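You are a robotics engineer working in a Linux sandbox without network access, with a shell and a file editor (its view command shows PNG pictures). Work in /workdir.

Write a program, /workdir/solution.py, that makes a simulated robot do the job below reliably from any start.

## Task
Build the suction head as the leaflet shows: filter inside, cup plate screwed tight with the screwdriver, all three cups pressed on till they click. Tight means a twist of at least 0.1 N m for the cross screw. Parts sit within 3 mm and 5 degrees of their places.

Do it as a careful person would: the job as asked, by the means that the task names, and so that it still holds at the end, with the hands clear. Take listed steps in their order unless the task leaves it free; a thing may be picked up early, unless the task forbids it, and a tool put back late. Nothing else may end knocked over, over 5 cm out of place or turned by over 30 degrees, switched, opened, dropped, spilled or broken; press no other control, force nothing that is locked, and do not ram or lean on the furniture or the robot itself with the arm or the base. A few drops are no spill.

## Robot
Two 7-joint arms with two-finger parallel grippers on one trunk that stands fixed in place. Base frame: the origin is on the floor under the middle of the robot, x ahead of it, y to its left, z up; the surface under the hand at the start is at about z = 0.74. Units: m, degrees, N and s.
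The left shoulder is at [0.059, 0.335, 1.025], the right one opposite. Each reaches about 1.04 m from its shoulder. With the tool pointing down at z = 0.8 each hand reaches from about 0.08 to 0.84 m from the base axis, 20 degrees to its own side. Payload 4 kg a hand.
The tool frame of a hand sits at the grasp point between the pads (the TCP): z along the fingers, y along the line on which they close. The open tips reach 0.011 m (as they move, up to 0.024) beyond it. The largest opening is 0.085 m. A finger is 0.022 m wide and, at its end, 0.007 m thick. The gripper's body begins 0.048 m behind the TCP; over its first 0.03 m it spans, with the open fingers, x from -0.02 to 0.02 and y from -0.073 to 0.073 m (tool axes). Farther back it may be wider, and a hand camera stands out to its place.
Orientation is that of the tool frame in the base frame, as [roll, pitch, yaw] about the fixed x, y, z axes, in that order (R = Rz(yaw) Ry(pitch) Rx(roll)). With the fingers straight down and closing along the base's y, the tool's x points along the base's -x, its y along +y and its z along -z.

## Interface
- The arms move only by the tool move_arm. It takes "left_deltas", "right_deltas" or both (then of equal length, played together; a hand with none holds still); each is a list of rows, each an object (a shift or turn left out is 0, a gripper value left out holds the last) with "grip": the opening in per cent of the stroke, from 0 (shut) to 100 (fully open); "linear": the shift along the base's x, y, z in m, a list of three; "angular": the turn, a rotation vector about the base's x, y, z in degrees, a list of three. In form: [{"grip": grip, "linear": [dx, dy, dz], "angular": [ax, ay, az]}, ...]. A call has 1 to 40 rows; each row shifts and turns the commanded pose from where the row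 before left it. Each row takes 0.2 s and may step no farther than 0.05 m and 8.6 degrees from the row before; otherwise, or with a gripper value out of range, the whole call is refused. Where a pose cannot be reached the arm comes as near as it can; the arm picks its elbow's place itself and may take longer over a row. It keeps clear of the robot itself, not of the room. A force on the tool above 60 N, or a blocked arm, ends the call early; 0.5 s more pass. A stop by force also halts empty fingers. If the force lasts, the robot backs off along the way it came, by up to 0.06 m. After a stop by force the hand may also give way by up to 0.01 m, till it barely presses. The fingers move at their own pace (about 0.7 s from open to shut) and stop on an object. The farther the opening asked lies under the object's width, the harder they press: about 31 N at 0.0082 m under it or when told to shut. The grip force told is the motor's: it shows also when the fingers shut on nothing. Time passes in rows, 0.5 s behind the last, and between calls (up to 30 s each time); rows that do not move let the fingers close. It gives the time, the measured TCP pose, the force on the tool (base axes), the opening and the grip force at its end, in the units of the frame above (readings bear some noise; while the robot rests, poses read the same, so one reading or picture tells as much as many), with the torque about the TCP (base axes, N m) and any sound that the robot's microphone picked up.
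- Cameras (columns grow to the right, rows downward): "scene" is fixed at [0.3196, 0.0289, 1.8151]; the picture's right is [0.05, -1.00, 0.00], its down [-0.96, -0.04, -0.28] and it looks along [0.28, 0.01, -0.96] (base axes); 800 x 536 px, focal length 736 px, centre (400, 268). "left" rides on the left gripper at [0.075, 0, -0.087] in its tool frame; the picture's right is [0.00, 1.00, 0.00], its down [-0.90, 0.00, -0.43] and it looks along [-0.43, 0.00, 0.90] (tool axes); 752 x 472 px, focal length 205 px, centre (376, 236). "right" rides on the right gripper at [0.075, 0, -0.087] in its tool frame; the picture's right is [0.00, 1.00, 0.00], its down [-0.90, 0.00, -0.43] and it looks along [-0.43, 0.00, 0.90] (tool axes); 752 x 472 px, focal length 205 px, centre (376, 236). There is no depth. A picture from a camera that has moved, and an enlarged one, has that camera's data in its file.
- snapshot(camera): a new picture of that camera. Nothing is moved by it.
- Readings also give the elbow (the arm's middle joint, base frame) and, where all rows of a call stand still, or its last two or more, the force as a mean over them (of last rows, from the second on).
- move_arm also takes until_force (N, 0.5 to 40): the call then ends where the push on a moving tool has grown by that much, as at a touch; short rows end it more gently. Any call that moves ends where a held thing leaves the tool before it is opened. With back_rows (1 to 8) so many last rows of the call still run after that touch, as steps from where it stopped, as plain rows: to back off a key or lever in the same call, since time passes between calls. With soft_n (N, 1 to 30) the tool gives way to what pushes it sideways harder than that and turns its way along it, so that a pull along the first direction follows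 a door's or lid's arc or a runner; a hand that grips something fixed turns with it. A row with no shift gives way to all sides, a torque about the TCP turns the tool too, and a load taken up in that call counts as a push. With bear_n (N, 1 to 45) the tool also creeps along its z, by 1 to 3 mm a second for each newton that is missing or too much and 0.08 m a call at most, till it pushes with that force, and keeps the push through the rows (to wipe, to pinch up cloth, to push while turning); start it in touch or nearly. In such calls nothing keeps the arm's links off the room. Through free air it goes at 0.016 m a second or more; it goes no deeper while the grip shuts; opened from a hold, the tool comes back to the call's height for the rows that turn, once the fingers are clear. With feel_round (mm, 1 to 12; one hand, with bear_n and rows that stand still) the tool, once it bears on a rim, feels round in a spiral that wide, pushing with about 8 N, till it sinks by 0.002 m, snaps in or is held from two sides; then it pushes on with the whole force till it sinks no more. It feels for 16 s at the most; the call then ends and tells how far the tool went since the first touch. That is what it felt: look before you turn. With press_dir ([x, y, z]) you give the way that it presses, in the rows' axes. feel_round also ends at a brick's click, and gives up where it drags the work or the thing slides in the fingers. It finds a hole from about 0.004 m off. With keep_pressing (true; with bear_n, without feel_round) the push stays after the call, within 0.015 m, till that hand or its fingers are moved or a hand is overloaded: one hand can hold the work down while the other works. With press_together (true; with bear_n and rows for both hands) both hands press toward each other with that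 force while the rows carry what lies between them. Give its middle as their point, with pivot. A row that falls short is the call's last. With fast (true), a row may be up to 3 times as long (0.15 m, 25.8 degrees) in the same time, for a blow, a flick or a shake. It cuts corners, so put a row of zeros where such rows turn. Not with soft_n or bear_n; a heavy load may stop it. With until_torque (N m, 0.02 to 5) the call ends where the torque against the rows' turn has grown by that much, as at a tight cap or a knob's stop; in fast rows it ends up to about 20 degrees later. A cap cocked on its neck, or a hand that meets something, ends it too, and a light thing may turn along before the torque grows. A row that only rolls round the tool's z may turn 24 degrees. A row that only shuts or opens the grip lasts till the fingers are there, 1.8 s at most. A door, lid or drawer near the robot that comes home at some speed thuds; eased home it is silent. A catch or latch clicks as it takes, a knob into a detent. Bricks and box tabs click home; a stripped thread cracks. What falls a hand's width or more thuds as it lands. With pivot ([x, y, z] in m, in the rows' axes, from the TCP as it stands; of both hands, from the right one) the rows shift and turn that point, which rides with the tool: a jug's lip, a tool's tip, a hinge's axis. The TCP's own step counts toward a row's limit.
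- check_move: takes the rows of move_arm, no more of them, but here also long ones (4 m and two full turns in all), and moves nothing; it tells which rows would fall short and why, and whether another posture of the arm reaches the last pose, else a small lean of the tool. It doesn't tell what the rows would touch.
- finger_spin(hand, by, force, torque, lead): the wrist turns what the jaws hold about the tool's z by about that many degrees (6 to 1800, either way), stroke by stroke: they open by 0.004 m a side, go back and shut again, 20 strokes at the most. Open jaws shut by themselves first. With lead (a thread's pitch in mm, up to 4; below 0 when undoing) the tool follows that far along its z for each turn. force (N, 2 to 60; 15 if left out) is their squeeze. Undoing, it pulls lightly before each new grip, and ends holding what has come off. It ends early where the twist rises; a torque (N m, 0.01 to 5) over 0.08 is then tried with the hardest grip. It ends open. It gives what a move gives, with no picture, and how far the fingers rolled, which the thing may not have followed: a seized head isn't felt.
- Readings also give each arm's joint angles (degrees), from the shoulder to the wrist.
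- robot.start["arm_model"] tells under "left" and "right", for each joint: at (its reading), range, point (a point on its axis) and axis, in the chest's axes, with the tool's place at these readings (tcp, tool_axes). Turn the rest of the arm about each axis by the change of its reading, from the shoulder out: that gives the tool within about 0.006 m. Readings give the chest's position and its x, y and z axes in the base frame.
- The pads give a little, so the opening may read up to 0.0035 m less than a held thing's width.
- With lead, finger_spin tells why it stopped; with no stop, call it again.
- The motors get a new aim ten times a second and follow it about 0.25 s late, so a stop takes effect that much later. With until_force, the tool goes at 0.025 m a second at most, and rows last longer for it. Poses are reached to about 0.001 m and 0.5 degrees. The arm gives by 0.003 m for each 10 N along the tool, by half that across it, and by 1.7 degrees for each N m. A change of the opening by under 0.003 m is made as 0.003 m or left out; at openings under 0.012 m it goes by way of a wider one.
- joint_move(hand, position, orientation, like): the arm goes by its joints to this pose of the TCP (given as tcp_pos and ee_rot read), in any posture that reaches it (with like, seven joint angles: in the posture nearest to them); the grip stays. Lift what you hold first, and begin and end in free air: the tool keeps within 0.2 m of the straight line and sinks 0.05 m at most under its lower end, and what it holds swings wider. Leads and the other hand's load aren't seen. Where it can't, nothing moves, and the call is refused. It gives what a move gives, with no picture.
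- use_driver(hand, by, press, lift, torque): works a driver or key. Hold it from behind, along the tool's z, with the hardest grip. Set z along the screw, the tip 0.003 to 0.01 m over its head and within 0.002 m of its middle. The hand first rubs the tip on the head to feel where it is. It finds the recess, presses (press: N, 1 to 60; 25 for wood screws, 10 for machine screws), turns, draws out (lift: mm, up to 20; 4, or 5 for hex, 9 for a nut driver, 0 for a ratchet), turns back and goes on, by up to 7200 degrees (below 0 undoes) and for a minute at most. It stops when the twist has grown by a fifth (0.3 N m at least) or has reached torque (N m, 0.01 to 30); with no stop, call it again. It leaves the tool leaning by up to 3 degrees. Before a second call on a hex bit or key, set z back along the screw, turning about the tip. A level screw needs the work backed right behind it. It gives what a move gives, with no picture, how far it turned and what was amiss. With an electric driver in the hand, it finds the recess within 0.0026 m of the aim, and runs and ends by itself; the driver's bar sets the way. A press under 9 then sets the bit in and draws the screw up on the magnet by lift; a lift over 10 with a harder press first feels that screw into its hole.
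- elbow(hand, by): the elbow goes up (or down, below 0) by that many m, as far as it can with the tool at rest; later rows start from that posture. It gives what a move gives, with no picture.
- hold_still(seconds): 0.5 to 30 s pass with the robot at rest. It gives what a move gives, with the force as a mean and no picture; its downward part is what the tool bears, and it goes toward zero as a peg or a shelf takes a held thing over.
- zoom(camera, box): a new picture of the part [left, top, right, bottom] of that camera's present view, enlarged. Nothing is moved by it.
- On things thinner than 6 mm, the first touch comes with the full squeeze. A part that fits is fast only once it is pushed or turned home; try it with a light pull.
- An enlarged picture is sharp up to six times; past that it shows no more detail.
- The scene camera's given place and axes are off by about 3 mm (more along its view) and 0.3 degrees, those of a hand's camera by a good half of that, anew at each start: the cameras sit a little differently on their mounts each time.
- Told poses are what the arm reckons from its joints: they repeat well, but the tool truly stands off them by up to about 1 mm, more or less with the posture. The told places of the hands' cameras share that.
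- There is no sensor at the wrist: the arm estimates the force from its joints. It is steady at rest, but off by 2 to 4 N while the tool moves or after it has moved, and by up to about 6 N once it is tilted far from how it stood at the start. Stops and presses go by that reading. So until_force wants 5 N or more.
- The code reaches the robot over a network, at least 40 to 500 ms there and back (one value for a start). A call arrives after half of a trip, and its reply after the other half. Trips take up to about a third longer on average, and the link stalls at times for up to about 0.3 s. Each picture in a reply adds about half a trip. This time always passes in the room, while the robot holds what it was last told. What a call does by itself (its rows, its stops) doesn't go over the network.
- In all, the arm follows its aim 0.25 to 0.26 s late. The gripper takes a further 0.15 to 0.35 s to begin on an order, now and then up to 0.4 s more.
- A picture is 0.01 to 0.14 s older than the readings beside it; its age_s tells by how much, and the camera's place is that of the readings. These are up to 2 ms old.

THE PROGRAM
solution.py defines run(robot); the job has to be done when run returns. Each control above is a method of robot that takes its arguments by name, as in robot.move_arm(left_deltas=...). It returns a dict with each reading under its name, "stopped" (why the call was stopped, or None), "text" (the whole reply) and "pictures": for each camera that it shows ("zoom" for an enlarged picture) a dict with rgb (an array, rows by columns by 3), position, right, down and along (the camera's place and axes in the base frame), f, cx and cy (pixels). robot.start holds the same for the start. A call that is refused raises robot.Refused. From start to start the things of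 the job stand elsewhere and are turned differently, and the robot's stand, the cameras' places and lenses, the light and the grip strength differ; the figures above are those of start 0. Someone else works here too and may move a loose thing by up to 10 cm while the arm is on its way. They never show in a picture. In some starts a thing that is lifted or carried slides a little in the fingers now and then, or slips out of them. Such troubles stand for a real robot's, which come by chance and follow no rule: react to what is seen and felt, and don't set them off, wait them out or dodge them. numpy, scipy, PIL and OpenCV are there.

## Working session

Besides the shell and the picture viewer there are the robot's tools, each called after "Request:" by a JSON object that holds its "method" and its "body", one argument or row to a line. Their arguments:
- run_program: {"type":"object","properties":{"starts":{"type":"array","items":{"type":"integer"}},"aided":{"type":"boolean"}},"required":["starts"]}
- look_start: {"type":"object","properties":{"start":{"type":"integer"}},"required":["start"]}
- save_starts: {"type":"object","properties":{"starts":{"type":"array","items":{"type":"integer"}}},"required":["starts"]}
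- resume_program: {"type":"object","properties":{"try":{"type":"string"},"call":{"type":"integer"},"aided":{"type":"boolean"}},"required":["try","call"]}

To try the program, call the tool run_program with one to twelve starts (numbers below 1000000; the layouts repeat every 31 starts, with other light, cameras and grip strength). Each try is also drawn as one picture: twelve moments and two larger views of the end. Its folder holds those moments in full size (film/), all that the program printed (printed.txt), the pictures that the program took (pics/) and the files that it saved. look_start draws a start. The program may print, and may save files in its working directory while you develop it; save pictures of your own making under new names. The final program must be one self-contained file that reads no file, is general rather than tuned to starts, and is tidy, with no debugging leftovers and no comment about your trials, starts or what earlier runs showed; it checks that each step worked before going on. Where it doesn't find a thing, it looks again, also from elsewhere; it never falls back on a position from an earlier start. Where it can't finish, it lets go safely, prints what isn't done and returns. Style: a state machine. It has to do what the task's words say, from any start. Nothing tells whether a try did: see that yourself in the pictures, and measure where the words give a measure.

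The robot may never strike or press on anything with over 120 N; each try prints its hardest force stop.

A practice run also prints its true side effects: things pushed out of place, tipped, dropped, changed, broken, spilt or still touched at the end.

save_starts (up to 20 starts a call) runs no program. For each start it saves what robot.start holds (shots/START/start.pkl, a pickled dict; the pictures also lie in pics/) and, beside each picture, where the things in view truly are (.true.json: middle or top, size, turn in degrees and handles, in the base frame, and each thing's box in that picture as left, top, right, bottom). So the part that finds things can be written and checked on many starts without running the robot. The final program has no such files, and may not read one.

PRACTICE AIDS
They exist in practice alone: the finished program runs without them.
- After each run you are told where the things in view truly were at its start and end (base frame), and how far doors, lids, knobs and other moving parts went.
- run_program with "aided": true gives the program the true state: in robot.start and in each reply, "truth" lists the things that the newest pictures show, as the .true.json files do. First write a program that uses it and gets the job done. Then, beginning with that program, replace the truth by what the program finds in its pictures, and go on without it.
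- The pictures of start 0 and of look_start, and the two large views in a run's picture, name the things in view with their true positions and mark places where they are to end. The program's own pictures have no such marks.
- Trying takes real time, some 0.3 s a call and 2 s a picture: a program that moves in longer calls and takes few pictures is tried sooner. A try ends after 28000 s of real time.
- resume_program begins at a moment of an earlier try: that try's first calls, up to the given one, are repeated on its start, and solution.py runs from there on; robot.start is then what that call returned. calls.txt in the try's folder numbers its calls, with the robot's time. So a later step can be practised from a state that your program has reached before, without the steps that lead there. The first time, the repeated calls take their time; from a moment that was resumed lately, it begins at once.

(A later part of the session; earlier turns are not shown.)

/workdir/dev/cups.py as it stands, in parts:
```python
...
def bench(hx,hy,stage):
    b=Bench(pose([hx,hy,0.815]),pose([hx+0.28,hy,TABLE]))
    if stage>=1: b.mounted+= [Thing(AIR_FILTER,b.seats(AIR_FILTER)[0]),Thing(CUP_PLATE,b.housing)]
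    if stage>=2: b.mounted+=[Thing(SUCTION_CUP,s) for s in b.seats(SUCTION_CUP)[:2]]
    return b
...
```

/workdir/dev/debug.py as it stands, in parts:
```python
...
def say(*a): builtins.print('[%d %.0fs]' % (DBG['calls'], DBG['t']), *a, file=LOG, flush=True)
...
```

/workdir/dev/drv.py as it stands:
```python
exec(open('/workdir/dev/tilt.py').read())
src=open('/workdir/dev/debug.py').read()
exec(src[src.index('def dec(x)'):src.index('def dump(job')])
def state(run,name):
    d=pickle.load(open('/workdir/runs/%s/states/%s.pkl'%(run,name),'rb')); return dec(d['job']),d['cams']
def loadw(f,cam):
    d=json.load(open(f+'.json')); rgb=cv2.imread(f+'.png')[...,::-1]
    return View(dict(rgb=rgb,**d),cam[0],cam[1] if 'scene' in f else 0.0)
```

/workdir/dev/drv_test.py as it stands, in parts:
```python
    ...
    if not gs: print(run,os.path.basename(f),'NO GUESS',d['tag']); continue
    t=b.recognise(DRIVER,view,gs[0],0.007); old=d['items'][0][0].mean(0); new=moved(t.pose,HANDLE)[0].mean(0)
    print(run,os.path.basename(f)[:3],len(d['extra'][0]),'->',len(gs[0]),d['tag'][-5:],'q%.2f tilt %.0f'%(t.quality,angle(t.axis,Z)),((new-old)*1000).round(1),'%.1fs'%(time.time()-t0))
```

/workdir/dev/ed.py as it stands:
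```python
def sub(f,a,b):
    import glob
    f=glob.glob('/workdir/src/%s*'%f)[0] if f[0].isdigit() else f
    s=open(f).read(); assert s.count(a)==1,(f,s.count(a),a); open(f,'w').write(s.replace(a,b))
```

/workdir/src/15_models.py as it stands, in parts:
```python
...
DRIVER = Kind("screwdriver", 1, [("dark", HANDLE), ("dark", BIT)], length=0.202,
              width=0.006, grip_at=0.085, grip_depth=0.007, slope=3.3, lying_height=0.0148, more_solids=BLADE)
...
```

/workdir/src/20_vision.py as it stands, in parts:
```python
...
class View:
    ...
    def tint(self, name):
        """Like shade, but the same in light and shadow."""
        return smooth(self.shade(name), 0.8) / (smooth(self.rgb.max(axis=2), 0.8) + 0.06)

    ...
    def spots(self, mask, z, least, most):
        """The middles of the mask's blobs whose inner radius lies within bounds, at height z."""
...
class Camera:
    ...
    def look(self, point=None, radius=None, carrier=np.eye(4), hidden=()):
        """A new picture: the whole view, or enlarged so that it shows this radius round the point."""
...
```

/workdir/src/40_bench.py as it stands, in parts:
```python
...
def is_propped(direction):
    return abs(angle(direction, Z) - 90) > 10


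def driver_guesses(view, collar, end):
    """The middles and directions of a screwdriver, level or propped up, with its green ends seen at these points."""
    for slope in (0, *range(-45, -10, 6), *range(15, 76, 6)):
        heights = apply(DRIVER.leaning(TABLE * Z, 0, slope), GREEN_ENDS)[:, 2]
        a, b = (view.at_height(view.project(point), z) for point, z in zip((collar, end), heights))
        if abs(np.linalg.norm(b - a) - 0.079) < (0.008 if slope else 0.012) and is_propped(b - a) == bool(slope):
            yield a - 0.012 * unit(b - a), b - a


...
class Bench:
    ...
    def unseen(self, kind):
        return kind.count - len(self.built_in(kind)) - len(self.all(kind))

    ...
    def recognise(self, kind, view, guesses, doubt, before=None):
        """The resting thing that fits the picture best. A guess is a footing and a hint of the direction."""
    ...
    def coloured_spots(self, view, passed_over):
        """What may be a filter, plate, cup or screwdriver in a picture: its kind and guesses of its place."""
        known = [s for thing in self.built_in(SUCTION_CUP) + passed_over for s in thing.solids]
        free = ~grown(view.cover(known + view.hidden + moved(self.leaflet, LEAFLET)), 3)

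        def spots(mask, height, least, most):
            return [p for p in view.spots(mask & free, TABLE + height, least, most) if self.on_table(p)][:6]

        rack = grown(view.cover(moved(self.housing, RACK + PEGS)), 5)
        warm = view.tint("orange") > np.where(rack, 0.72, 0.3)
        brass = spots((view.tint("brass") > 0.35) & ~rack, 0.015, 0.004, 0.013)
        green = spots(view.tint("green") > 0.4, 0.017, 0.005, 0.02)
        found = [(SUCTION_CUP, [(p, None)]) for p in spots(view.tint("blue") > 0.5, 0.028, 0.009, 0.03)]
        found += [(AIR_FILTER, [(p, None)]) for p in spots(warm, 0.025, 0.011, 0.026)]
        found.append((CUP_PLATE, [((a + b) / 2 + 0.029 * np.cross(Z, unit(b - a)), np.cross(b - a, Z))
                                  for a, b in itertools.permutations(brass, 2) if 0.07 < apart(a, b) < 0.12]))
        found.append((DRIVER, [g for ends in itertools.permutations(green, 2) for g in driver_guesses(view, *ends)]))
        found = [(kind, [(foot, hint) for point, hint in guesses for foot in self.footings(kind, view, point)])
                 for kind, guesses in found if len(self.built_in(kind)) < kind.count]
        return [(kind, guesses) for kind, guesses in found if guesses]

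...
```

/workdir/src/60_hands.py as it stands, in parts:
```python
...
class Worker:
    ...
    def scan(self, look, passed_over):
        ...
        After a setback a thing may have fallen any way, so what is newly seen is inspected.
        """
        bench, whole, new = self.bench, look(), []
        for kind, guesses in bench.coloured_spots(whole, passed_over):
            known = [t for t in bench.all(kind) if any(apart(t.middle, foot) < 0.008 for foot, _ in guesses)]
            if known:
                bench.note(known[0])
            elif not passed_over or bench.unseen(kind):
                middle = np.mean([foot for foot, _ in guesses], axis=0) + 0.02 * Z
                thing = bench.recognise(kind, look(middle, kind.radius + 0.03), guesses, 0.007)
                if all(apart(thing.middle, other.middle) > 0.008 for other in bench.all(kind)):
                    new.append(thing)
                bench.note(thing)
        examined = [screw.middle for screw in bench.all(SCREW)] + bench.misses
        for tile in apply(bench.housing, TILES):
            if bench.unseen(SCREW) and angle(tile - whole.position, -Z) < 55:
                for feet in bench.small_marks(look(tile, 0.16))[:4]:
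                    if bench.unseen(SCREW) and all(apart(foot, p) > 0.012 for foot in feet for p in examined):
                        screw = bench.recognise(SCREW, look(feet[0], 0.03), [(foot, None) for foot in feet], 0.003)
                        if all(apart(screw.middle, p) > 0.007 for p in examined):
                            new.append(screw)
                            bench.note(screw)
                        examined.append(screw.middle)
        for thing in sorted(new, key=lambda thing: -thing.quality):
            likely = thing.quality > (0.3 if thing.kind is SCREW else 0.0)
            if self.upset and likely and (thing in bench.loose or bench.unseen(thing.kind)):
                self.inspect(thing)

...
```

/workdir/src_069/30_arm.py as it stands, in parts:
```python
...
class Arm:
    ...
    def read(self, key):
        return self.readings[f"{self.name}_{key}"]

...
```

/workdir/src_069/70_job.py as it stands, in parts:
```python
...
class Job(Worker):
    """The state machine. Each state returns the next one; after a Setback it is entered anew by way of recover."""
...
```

View /workdir/v/a.png

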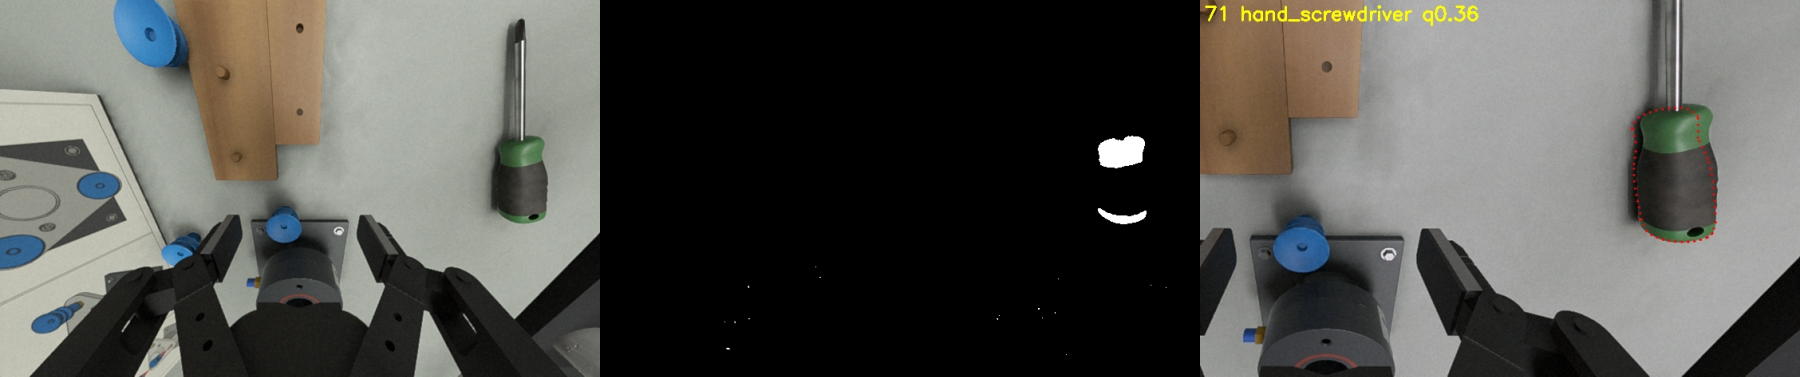

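```bash
cd /workdir; export OMP_NUM_THREADS=1 OPENBLAS_NUM_THREADS=1; cat > /tmp/e.py <<'EOF'
exec(open('/workdir/dev/ed.py').read())
sub('40', '''< (0.008 if slope else 0.012) and''', '''< (0.008 if slope else 0.022) and''')
sub('40', '''spots(view.tint("green") > 0.4, 0.017, 0.005, 0.02)''', '''spots(view.tint("green") > 0.3, 0.017, 0.004, 0.03)''')
sub('60', '''                middle = np.mean([foot for foot, _ in guesses], axis=0) + 0.02 * Z
                thing = bench.recognise(kind, look(middle, kind.radius + 0.03), guesses, 0.007)
''', '''                middle = np.mean([foot for foot, _ in guesses], axis=0) + 0.02 * Z
                view = look(middle, (1.4 if kind is DRIVER else 1) * kind.radius + 0.03)
                thing = bench.recognise(kind, view, guesses, 0.007)
''')
sub('60', '''            if self.upset and likely and (thing in bench.loose or bench.unseen(thing.kind)):
''', '''            doubtful = self.upset or thing.kind is DRIVER and is_propped(thing.axis)
            if doubtful and likely and (thing in bench.loose or bench.unseen(thing.kind)):
''')
EOF
python3 /tmp/e.py; (python3 dev/drv_test2.py '069*' 2>&1 | cut -c1-170 | head -12) & sed -i 's/t=b.recognise(DRIVER,view,gs\[0\],0.007); old/t2=b.recognise(DRIVER,whole,gs[0],0.007); t=b.recognise(DRIVER,view,gs[0],0.007); old/; s/((new-old)\*1000).round(1),/((new-old)*1000).round(1),"| whole q%.2f tilt %.0f"%(t2.quality,angle(t2.axis,Z)),((t2.middle-t.middle)*1000).round(0),/' dev/drv_test.py; python3 dev/drv_test.py '06[79]*' > /tmp/o.txt 2>&1; wait; cut -c1-160 /tmp/o.txt
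```

```text
069_start52 014 2 -> 49 q0.36 | q0.48 tilt 87 [ 2.  1. -0.] | q0.50 tilt 87 [ 2.  1. -0.] 4.2s
069_start52 092 2 -> 22 q0.47 | q0.47 tilt 87 [ 0.  2. -0.] | q0.48 tilt 87 [ 0.  2. -0.] 2.0s
069_start58 102 3 -> 36 q0.23 | q0.44 tilt 61 [-1. -3. -4.] | q0.52 tilt 57 [-5.  7.  2.] 3.2s
069_start58 103 4 -> 8 q0.18 | q0.42 tilt 58 [-5. -0.  1.] | q0.53 tilt 58 [-4.  1.  1.] 1.4s
069_start58 107 4 -> 8 q0.18 | q0.44 tilt 59 [-4.  0.  0.] | q0.53 tilt 59 [-4.  1.  0.] 1.5s
069_start58 111 4 -> 8 q0.18 | q0.44 tilt 58 [-4.  0.  1.] | q0.51 tilt 58 [-4.  1.  1.] 1.5s
069_start58 115 3 -> 42 q0.23 | q0.28 tilt 87 [ 15. -37. -38.] | q0.46 tilt 57 [-6.  8.  3.] 3.8s
069_start58 116 4 -> 8 q0.24 | q0.43 tilt 58 [-5.  0.  1.] | q0.53 tilt 58 [-4.  0.  1.] 1.3s
069_start58 124 3 -> 37 q0.23 | q0.47 tilt 61 [-2. -3. -4.] | q0.51 tilt 61 [-1. -2. -4.] 3.4s
069_start58 125 4 -> 8 q0.18 | q0.45 tilt 59 [-4.  0.  0.] | q0.53 tilt 59 [-3.  1.  0.] 1.4s
069_start58 129 4 -> 8 q0.18 | q0.44 tilt 59 [-3.  0. -0.] | q0.53 tilt 59 [-3.  1. -0.] 1.4s
069_start58 133 3 -> 37 q0.22 | q0.28 tilt 87 [ 15. -38. -38.] | q0.35 tilt 58 [17. -7.  1.] 3.4s
067_start21 011 2 -> 15 q0.62 q0.62 tilt 87 [0. 0. 0.] | whole q0.71 tilt 87 [-0.  0.  0.] 1.8s
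067_start21 086 2 -> 15 q0.62 q0.62 tilt 87 [-0.  0.  0.] | whole q0.70 tilt 87 [-0.  0.  0.] 1.7s
067_start25 011 2 -> 16 q0.65 q0.65 tilt 87 [ 0. -0.  0.] | whole q0.70 tilt 87 [-0.  0.  0.] 1.7s
067_start25 098 2 -> 16 q0.65 q0.65 tilt 87 [-0. -0.  0.] | whole q0.69 tilt 87 [0. 0. 0.] 2.0s
067_start26 011 2 -> 14 q0.62 q0.62 tilt 87 [-0.  0.  0.] | whole q0.69 tilt 87 [-0. -0.  0.] 1.7s
067_start26 092 2 -> 14 q0.62 q0.62 tilt 87 [ 0. -0.  0.] | whole q0.69 tilt 87 [-0.  0.  0.] 1.8s
067_start29 011 4 -> 14 q0.61 q0.61 tilt 87 [-0.  0.  0.] | whole q0.69 tilt 87 [-0.  0.  0.] 1.9s
067_start29 084 2 -> 14 q0.64 q0.64 tilt 87 [-0. -0.  0.] | whole q0.69 tilt 87 [-0.  0.  0.] 1.9s
069_start228 011 2 -> 12 q0.59 q0.59 tilt 87 [ 0. -0.  0.] | whole q0.68 tilt 87 [-0. -0.  0.] 1.7s
069_start228 096 2 -> 13 q0.59 q0.59 tilt 87 [ 0. -0.  0.] | whole q0.68 tilt 87 [0. 0. 0.] 1.7s
069_start232 011 2 -> 15 q0.63 q0.63 tilt 87 [-0. -0.  0.] | whole q0.70 tilt 87 [-0.  0.  0.] 2.1s
069_start232 084 2 -> 15 q0.63 q0.63 tilt 87 [ 0. -0.  0.] | whole q0.71 tilt 87 [-0.  1.  0.] 2.0s
069_start52 011 2 -> 22 q0.00 q0.00 tilt 87 [-0.3 -0.3 -0. ] | whole q0.00 tilt 87 [-0. -0.  0.] 1.4s
069_start52 020 2 -> 22 q0.00 q0.00 tilt 87 [-0.  -0.2 -0. ] | whole q0.00 tilt 87 [ 0. -0.  0.] 1.5s
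069_start52 023 2 -> 22 q0.00 q0.00 tilt 87 [-0.  0. -0.] | whole q0.00 tilt 87 [0. 0. 0.] 1.5s
069_start52 027 2 -> 22 q0.00 q0.00 tilt 87 [ 0. -0. -0.] | whole q0.00 tilt 87 [-0. -0.  0.] 1.4s
069_start52 028 2 -> 22 q0.00 q0.00 tilt 87 [-0.3 -0.2 -0. ] | whole q0.00 tilt 87 [ 0. -0.  0.] 1.4s
069_start52 034 2 -> 22 q0.00 q0.00 tilt 87 [ 0.4  0.3 -0. ] | whole q0.00 tilt 87 [-0. -0.  0.] 1.4s
069_start52 040 2 -> 22 q0.00 q0.00 tilt 87 [-0. -0. -0.] | whole q0.00 tilt 87 [ 0. -0.  0.] 1.5s
069_start52 091 2 -> 22 q0.00 q0.00 tilt 87 [-0.2 -0.1  0. ] | whole q0.00 tilt 87 [ 0. -0.  0.] 1.5s
069_start52 093 2 -> 22 q0.00 q0.00 tilt 87 [-0.2 -0.1  0. ] | whole q0.00 tilt 87 [ 0. -0.  0.] 1.5s
069_start52 096 2 -> 22 q0.00 q0.00 tilt 87 [-0. -0.  0.] | whole q0.00 tilt 87 [ 0. -0.  0.] 1.4s
069_start52 104 2 -> 22 q0.00 q0.00 tilt 87 [0.1 0.  0. ] | whole q0.00 tilt 87 [ 0. -0.  0.] 1.3s
069_start52 110 2 -> 22 q0.00 q0.00 tilt 87 [-0. -0.  0.] | whole q0.00 tilt 87 [ 0. -0.  0.] 1.4s
069_start53 011 2 -> 15 q0.54 q0.54 tilt 87 [-0.  0.  0.] | whole q0.64 tilt 87 [-1.  2.  0.] 1.8s
069_start53 046 2 -> 13 q0.55 q0.55 tilt 87 [ 0. -0.  0.] | whole q0.64 tilt 87 [-1.  2.  0.] 1.6s
069_start53 099 2 -> 11 q0.55 q0.55 tilt 87 [-0.  0.  0.] | whole q0.65 tilt 87 [-1.  2.  0.] 1.5s
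069_start54 011 2 -> 14 q0.46 q0.46 tilt 87 [0. 0. 0.] | whole q0.60 tilt 87 [-0.  0.  0.] 1.8s
069_start54 197 2 -> 5 q0.44 q0.44 tilt 87 [-0.  0. -0.] | whole q0.61 tilt 87 [ 0. -0.  0.] 1.0s
069_start54 202 2 -> 13 q0.50 q0.50 tilt 87 [-0. -0. -0.] | whole q0.63 tilt 87 [-0.  0.  0.] 1.5s
069_start55 011 2 -> 15 q0.64 q0.64 tilt 87 [0. 0. 0.] | whole q0.70 tilt 87 [-0.  0.  0.] 1.7s
069_start55 102 5 -> 17 q0.62 q0.62 tilt 87 [0. 0. 0.] | whole q0.67 tilt 87 [-0.  0.  0.] 1.7s
069_start55 107 2 -> 16 q0.63 q0.63 tilt 87 [0. 0. 0.] | whole q0.70 tilt 87 [-0.  0.  0.] 1.8s
069_start55 109 2 -> 16 q0.63 q0.63 tilt 87 [0. 0. 0.] | whole q0.69 tilt 87 [-0. -0.  0.] 1.7s
069_start56 011 2 -> 14 q0.58 q0.58 tilt 87 [-0.  0.  0.] | whole q0.70 tilt 87 [-0.  1.  0.] 1.6s
069_start56 108 2 -> 13 q0.58 q0.58 tilt 87 [ 0. -0.  0.] | whole q0.70 tilt 87 [-0.  0.  0.] 1.5s
069_start57 011 2 -> 15 q0.64 q0.64 tilt 87 [ 0. -0.  0.] | whole q0.69 tilt 87 [-0.  0.  0.] 1.6s
069_start57 117 2 -> 15 q0.64 q0.64 tilt 87 [ 0. -0.  0.] | whole q0.68 tilt 87 [-0.  0.  0.] 1.5s
069_start58 011 2 -> 5 q0.56 q0.56 tilt 87 [0. 0. 0.] | whole q0.64 tilt 87 [-0.  1.  0.] 1.0s
069_start58 120 3 -> 24 q0.10 q0.26 tilt 87 [ 27.3 -36.9   0. ] | whole q0.47 tilt 64 [-24. -95. -53.] 2.2s
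069_start58 166 3 -> 24 q0.09 q0.29 tilt 64 [   7.5 -125.4  -51.2] | whole q0.47 tilt 64 [-2.  0.  0.] 2.2s
069_start59 011 2 -> 11 q0.61 q0.61 tilt 87 [-0. -0.  0.] | whole q0.69 tilt 87 [-0. -1.  0.] 1.3s
069_start59 098 2 -> 11 q0.60 q0.60 tilt 87 [0. 0. 0.] | whole q0.69 tilt 87 [-1. -1.  0.] 1.4s
069_start60 011 4 -> 15 q0.61 q0.61 tilt 87 [-0. -0.  0.] | whole q0.69 tilt 87 [-0.  0.  0.] 1.6s
069_start60 100 2 -> 17 q0.63 q0.63 tilt 87 [ 0. -0.  0.] | whole q0.68 tilt 87 [-0.  0.  0.] 1.7s
069_start61 011 2 -> 14 q0.58 q0.58 tilt 87 [ 0. -0.  0.] | whole q0.71 tilt 87 [-0. -0.  0.] 1.5s
069_start61 102 2 -> 14 q0.58 q0.58 tilt 87 [-0.  0.  0.] | whole q0.70 tilt 87 [-0. -0.  0.] 1.5s
```

```bash
cd /workdir; cat resume.sh build.sh; cat dev/inject.py; cat dev/chaos.py | head -40; cat dev/rep.py; sed -n 725,740p runs/069_start58/calls.txt | cut -c1-150
```

```text
#!/bin/bash
# resume.sh RUN CALL [extra.py]
cd /workdir
python3 - "$1" "$2" > /tmp/res.py <<'P'
import sys,glob,base64,zlib
f=sorted(glob.glob('/workdir/runs/%s/states/%s_*.pkl'%tuple(sys.argv[1:3])))[-1]
print('RESUME = (%s, %r)'%(sys.argv[2], base64.b64encode(zlib.compress(open(f,'rb').read())).decode()))
P
[ -n "$3" ] && cat "$3" >> /tmp/res.py
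./build.sh /tmp/res.py
#!/bin/bash
# build.sh [final|extra.py]
cd /workdir
cat src/*.py > solution.py
if [ "$1" != final ]; then cat dev/debug.py >> solution.py; [ -n "$1" ] && cat "$1" >> solution.py; fi
python3 -m py_compile solution.py && wc -l solution.py

# ---- test harness: lets go of loads during carries
import random
DROP = dict(p=0.75, most={'filter': 2, 'plate': 2, 'screw': 4, 'cup': 4, 'screwdriver': 2}, n=Counter(), skip_drive=True, late=0.7)
RND = random.Random()
Job.PATIENCE = 12
_play = Arm.play
def play(self, rows, **options):
    way = sum(np.linalg.norm(r.get('linear', [0])) for r in rows)
    if self.load and not options and way > 0.05 and len(rows) > 8 and DBG.get('job') and DBG['job'].bench:
        name = self.load.kind.name
        track = origin(self.pose) + np.cumsum([r.get('linear', [0, 0, 0]) for r in rows], axis=0)
        over = [i for i, p in enumerate(track) if apart(p, origin(DBG['job'].bench.housing)) < 0.1]
        late = RND.random() < DROP['late']
        ks = over if late else list(range(len(rows)))
        if ks and DROP['n'][name] < DROP['most'][name] and RND.random() < DROP['p'] * (0.6 if len(rows) == 40 else 1):
            DROP['n'][name] += 1
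            k = max(0, RND.choice(ks) - 3); rows = [dict(r) for r in rows[:k + 5]]
            rows[k]['grip'] = min(100, (max(self.opening, self.load.kind.width) + 0.02) / STROKE * 100)
            load, self.load = self.load, None
            _play(self, rows); say('!! INJECT', name, (origin(self.pose) - origin(DBG['job'].bench.housing)).round(3)); self.load = load
            return _play(self, [{'grip': 0}])
    return _play(self, rows, **options)
Arm.play = play
wrap_method(Job, 'run', lambda s: DBG.update(job=s))
if DROP['skip_drive']:
    def drive(self, arm, head): pass
    Worker.drive = drive

# ---- test harness: setbacks at random places
import random, sys
RND = random.Random(); CH = Counter()
def where(): 
    f, names = sys._getframe(2), []
    while f: names.append(f.f_code.co_name); f = f.f_back
    return '<'.join(n for n in names if n not in ('g', '<genexpr>', 'run', '<module>'))[:70]
_go = Arm.go
def go(self, *a, **k):
    _go(self, *a, **k)
    if CH['go'] < 10 and RND.random() < 1 / 28:
        CH['go'] += 1; raise Setback('CHAOS ' + where())
Arm.go = go
def sometimes(cls, name, p, most):
    f = getattr(cls, name)
    def g(self, arm, *a, **k):
        key = name, arm.load and arm.load.kind.name
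        if CH[key] < most and RND.random() < (0.8 if key == ('set_in', 'plate') else p):
            CH[key] += 1; raise Setback('CHAOS %s %s' % key)
        return f(self, arm, *a, **k)
    setattr(cls, name, g)
sometimes(Worker, 'set_in', 0.25, 1)
sometimes(Worker, 'find_bit', 0.08, 1)
import sys,glob,re
W=int(sys.argv[2]) if len(sys.argv)>2 else 150
for d in sorted(glob.glob('/workdir/runs/'+sys.argv[1]),key=lambda d:(d.split('_start')[0],int(d.split('start')[1]))):
    print('==',d.split('/')[-1]); out=[]
    for l in open(d+'/log.txt'):
        if '!!' in l:
            k=l.split('!!')[1].strip()
            m=re.match(r'lean (\w+) q([\d.]+) at \[(.*?)\] tilt (\d+)(.*?)( \| off \[(.*?)\] tilt (\d+) yaw (\S+))? cpu (\d+)',k)
            key=k
            if m:
                off=[round(float(x)) for x in m[7].split()] if m[7] else None
                k='lean %s q%s tilt %s/%s off %s'%(m[1],m[2],m[4],m[8],off); key=(m[1],tuple(round(float(x)*50) for x in m[3].split()))
            hit=[o for o in out[-4:] if o[2]==key]
            if hit and 'slipped' not in k: hit[0][1]+=1
            elif 'slipped' in k and out and 'INJECT' in out[-1][0]: pass
            else: out.append([re.match(r'\[\d+',l)[0][1:]+' '+k,1,key])
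    for l,n,_ in out: print('  ',l[:W],'x%d'%n if n>1 else '')
725 1430.2 s check_move
726 1433.0 s move_arm
727 1434.2 s hold_still
728 1434.3 s snapshot
729 1434.6 s zoom
730 1436.8 s move_arm
731 1437.1 s check_move
732 1443.8 s move_arm
733 1445.0 s hold_still
734 1445.1 s zoom
735 1445.4 s check_move
736 1451.9 s move_arm
737 1454.7 s move_arm
738 1454.9 s check_move
739 1458.7 s move_arm
740 1459.9 s hold_still
```

```bash
cd /workdir; cat > /tmp/x.py <<'EOF'
MOST_CALLS = 1100
Job.PATIENCE = 6
def press_cup(self): say('!! DRIVER IS HOME'); return None
Job.press_cup = press_cup
EOF
./resume.sh 069_start58 680 /tmp/x.py; sed -n 670,683p runs/069_start58/calls.txt
```

```text
2346 solution.py
670 1327.4 s move_arm
671 1328.6 s hold_still
672 1328.8 s check_move
673 1333.6 s move_arm
674 1336.0 s move_arm
675 1337.2 s hold_still
676 1337.4 s check_move
677 1337.6 s check_move
678 1342.2 s move_arm
679 1345.0 s move_arm
680 1345.2 s snapshot
681 1345.3 s snapshot
682 1347.8 s move_arm
683 1348.0 s check_move
```

Request:
{"method": "resume_program", "body": {
  "try": "069_start58",
  "call": 680,
  "aided": true
}}

```text
start 58: the program ran to its end; ended at 1445 s after 55 calls; force stops 0; side effects: none; picture: runs/070_start58/film.png
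truly, at the start (base frame, m): air filter middle [0.596, 0.058, 0.759], turned -175.0 degrees; cup plate middle [0.693, 0.472, 0.755], turned -104.0 degrees; cross screw middle [0.497, 0.136, 0.744], turned -80.0 degrees; suction cup middle [0.683, -0.086, 0.77], turned 0.0 degrees; suction cup middle [0.597, -0.119, 0.758], turned 2.0 degrees; suction cup middle [0.719, -0.165, 0.758], turned 144.0 degrees; cross screwdriver middle [0.426, 0.054, 0.755], turned -78.0 degrees
truly, at the end (base frame, m): cup plate middle [0.585, 0.19, 0.83], turned -90.0 degrees; cross screw middle [0.6, 0.155, 0.818], turned -150.0 degrees; cross screw middle [0.6, 0.225, 0.818], turned 120.0 degrees; suction cup middle [0.683, -0.086, 0.77], turned 0.0 degrees; suction cup middle [0.597, -0.119, 0.758], turned 2.0 degrees; suction cup middle [0.719, -0.165, 0.758], turned 144.0 degrees; short divider middle [0.465, -0.885, 0.769], turned -90.0 degrees; short divider middle [0.515, -0.885, 0.769], turned -90.0 degrees
```

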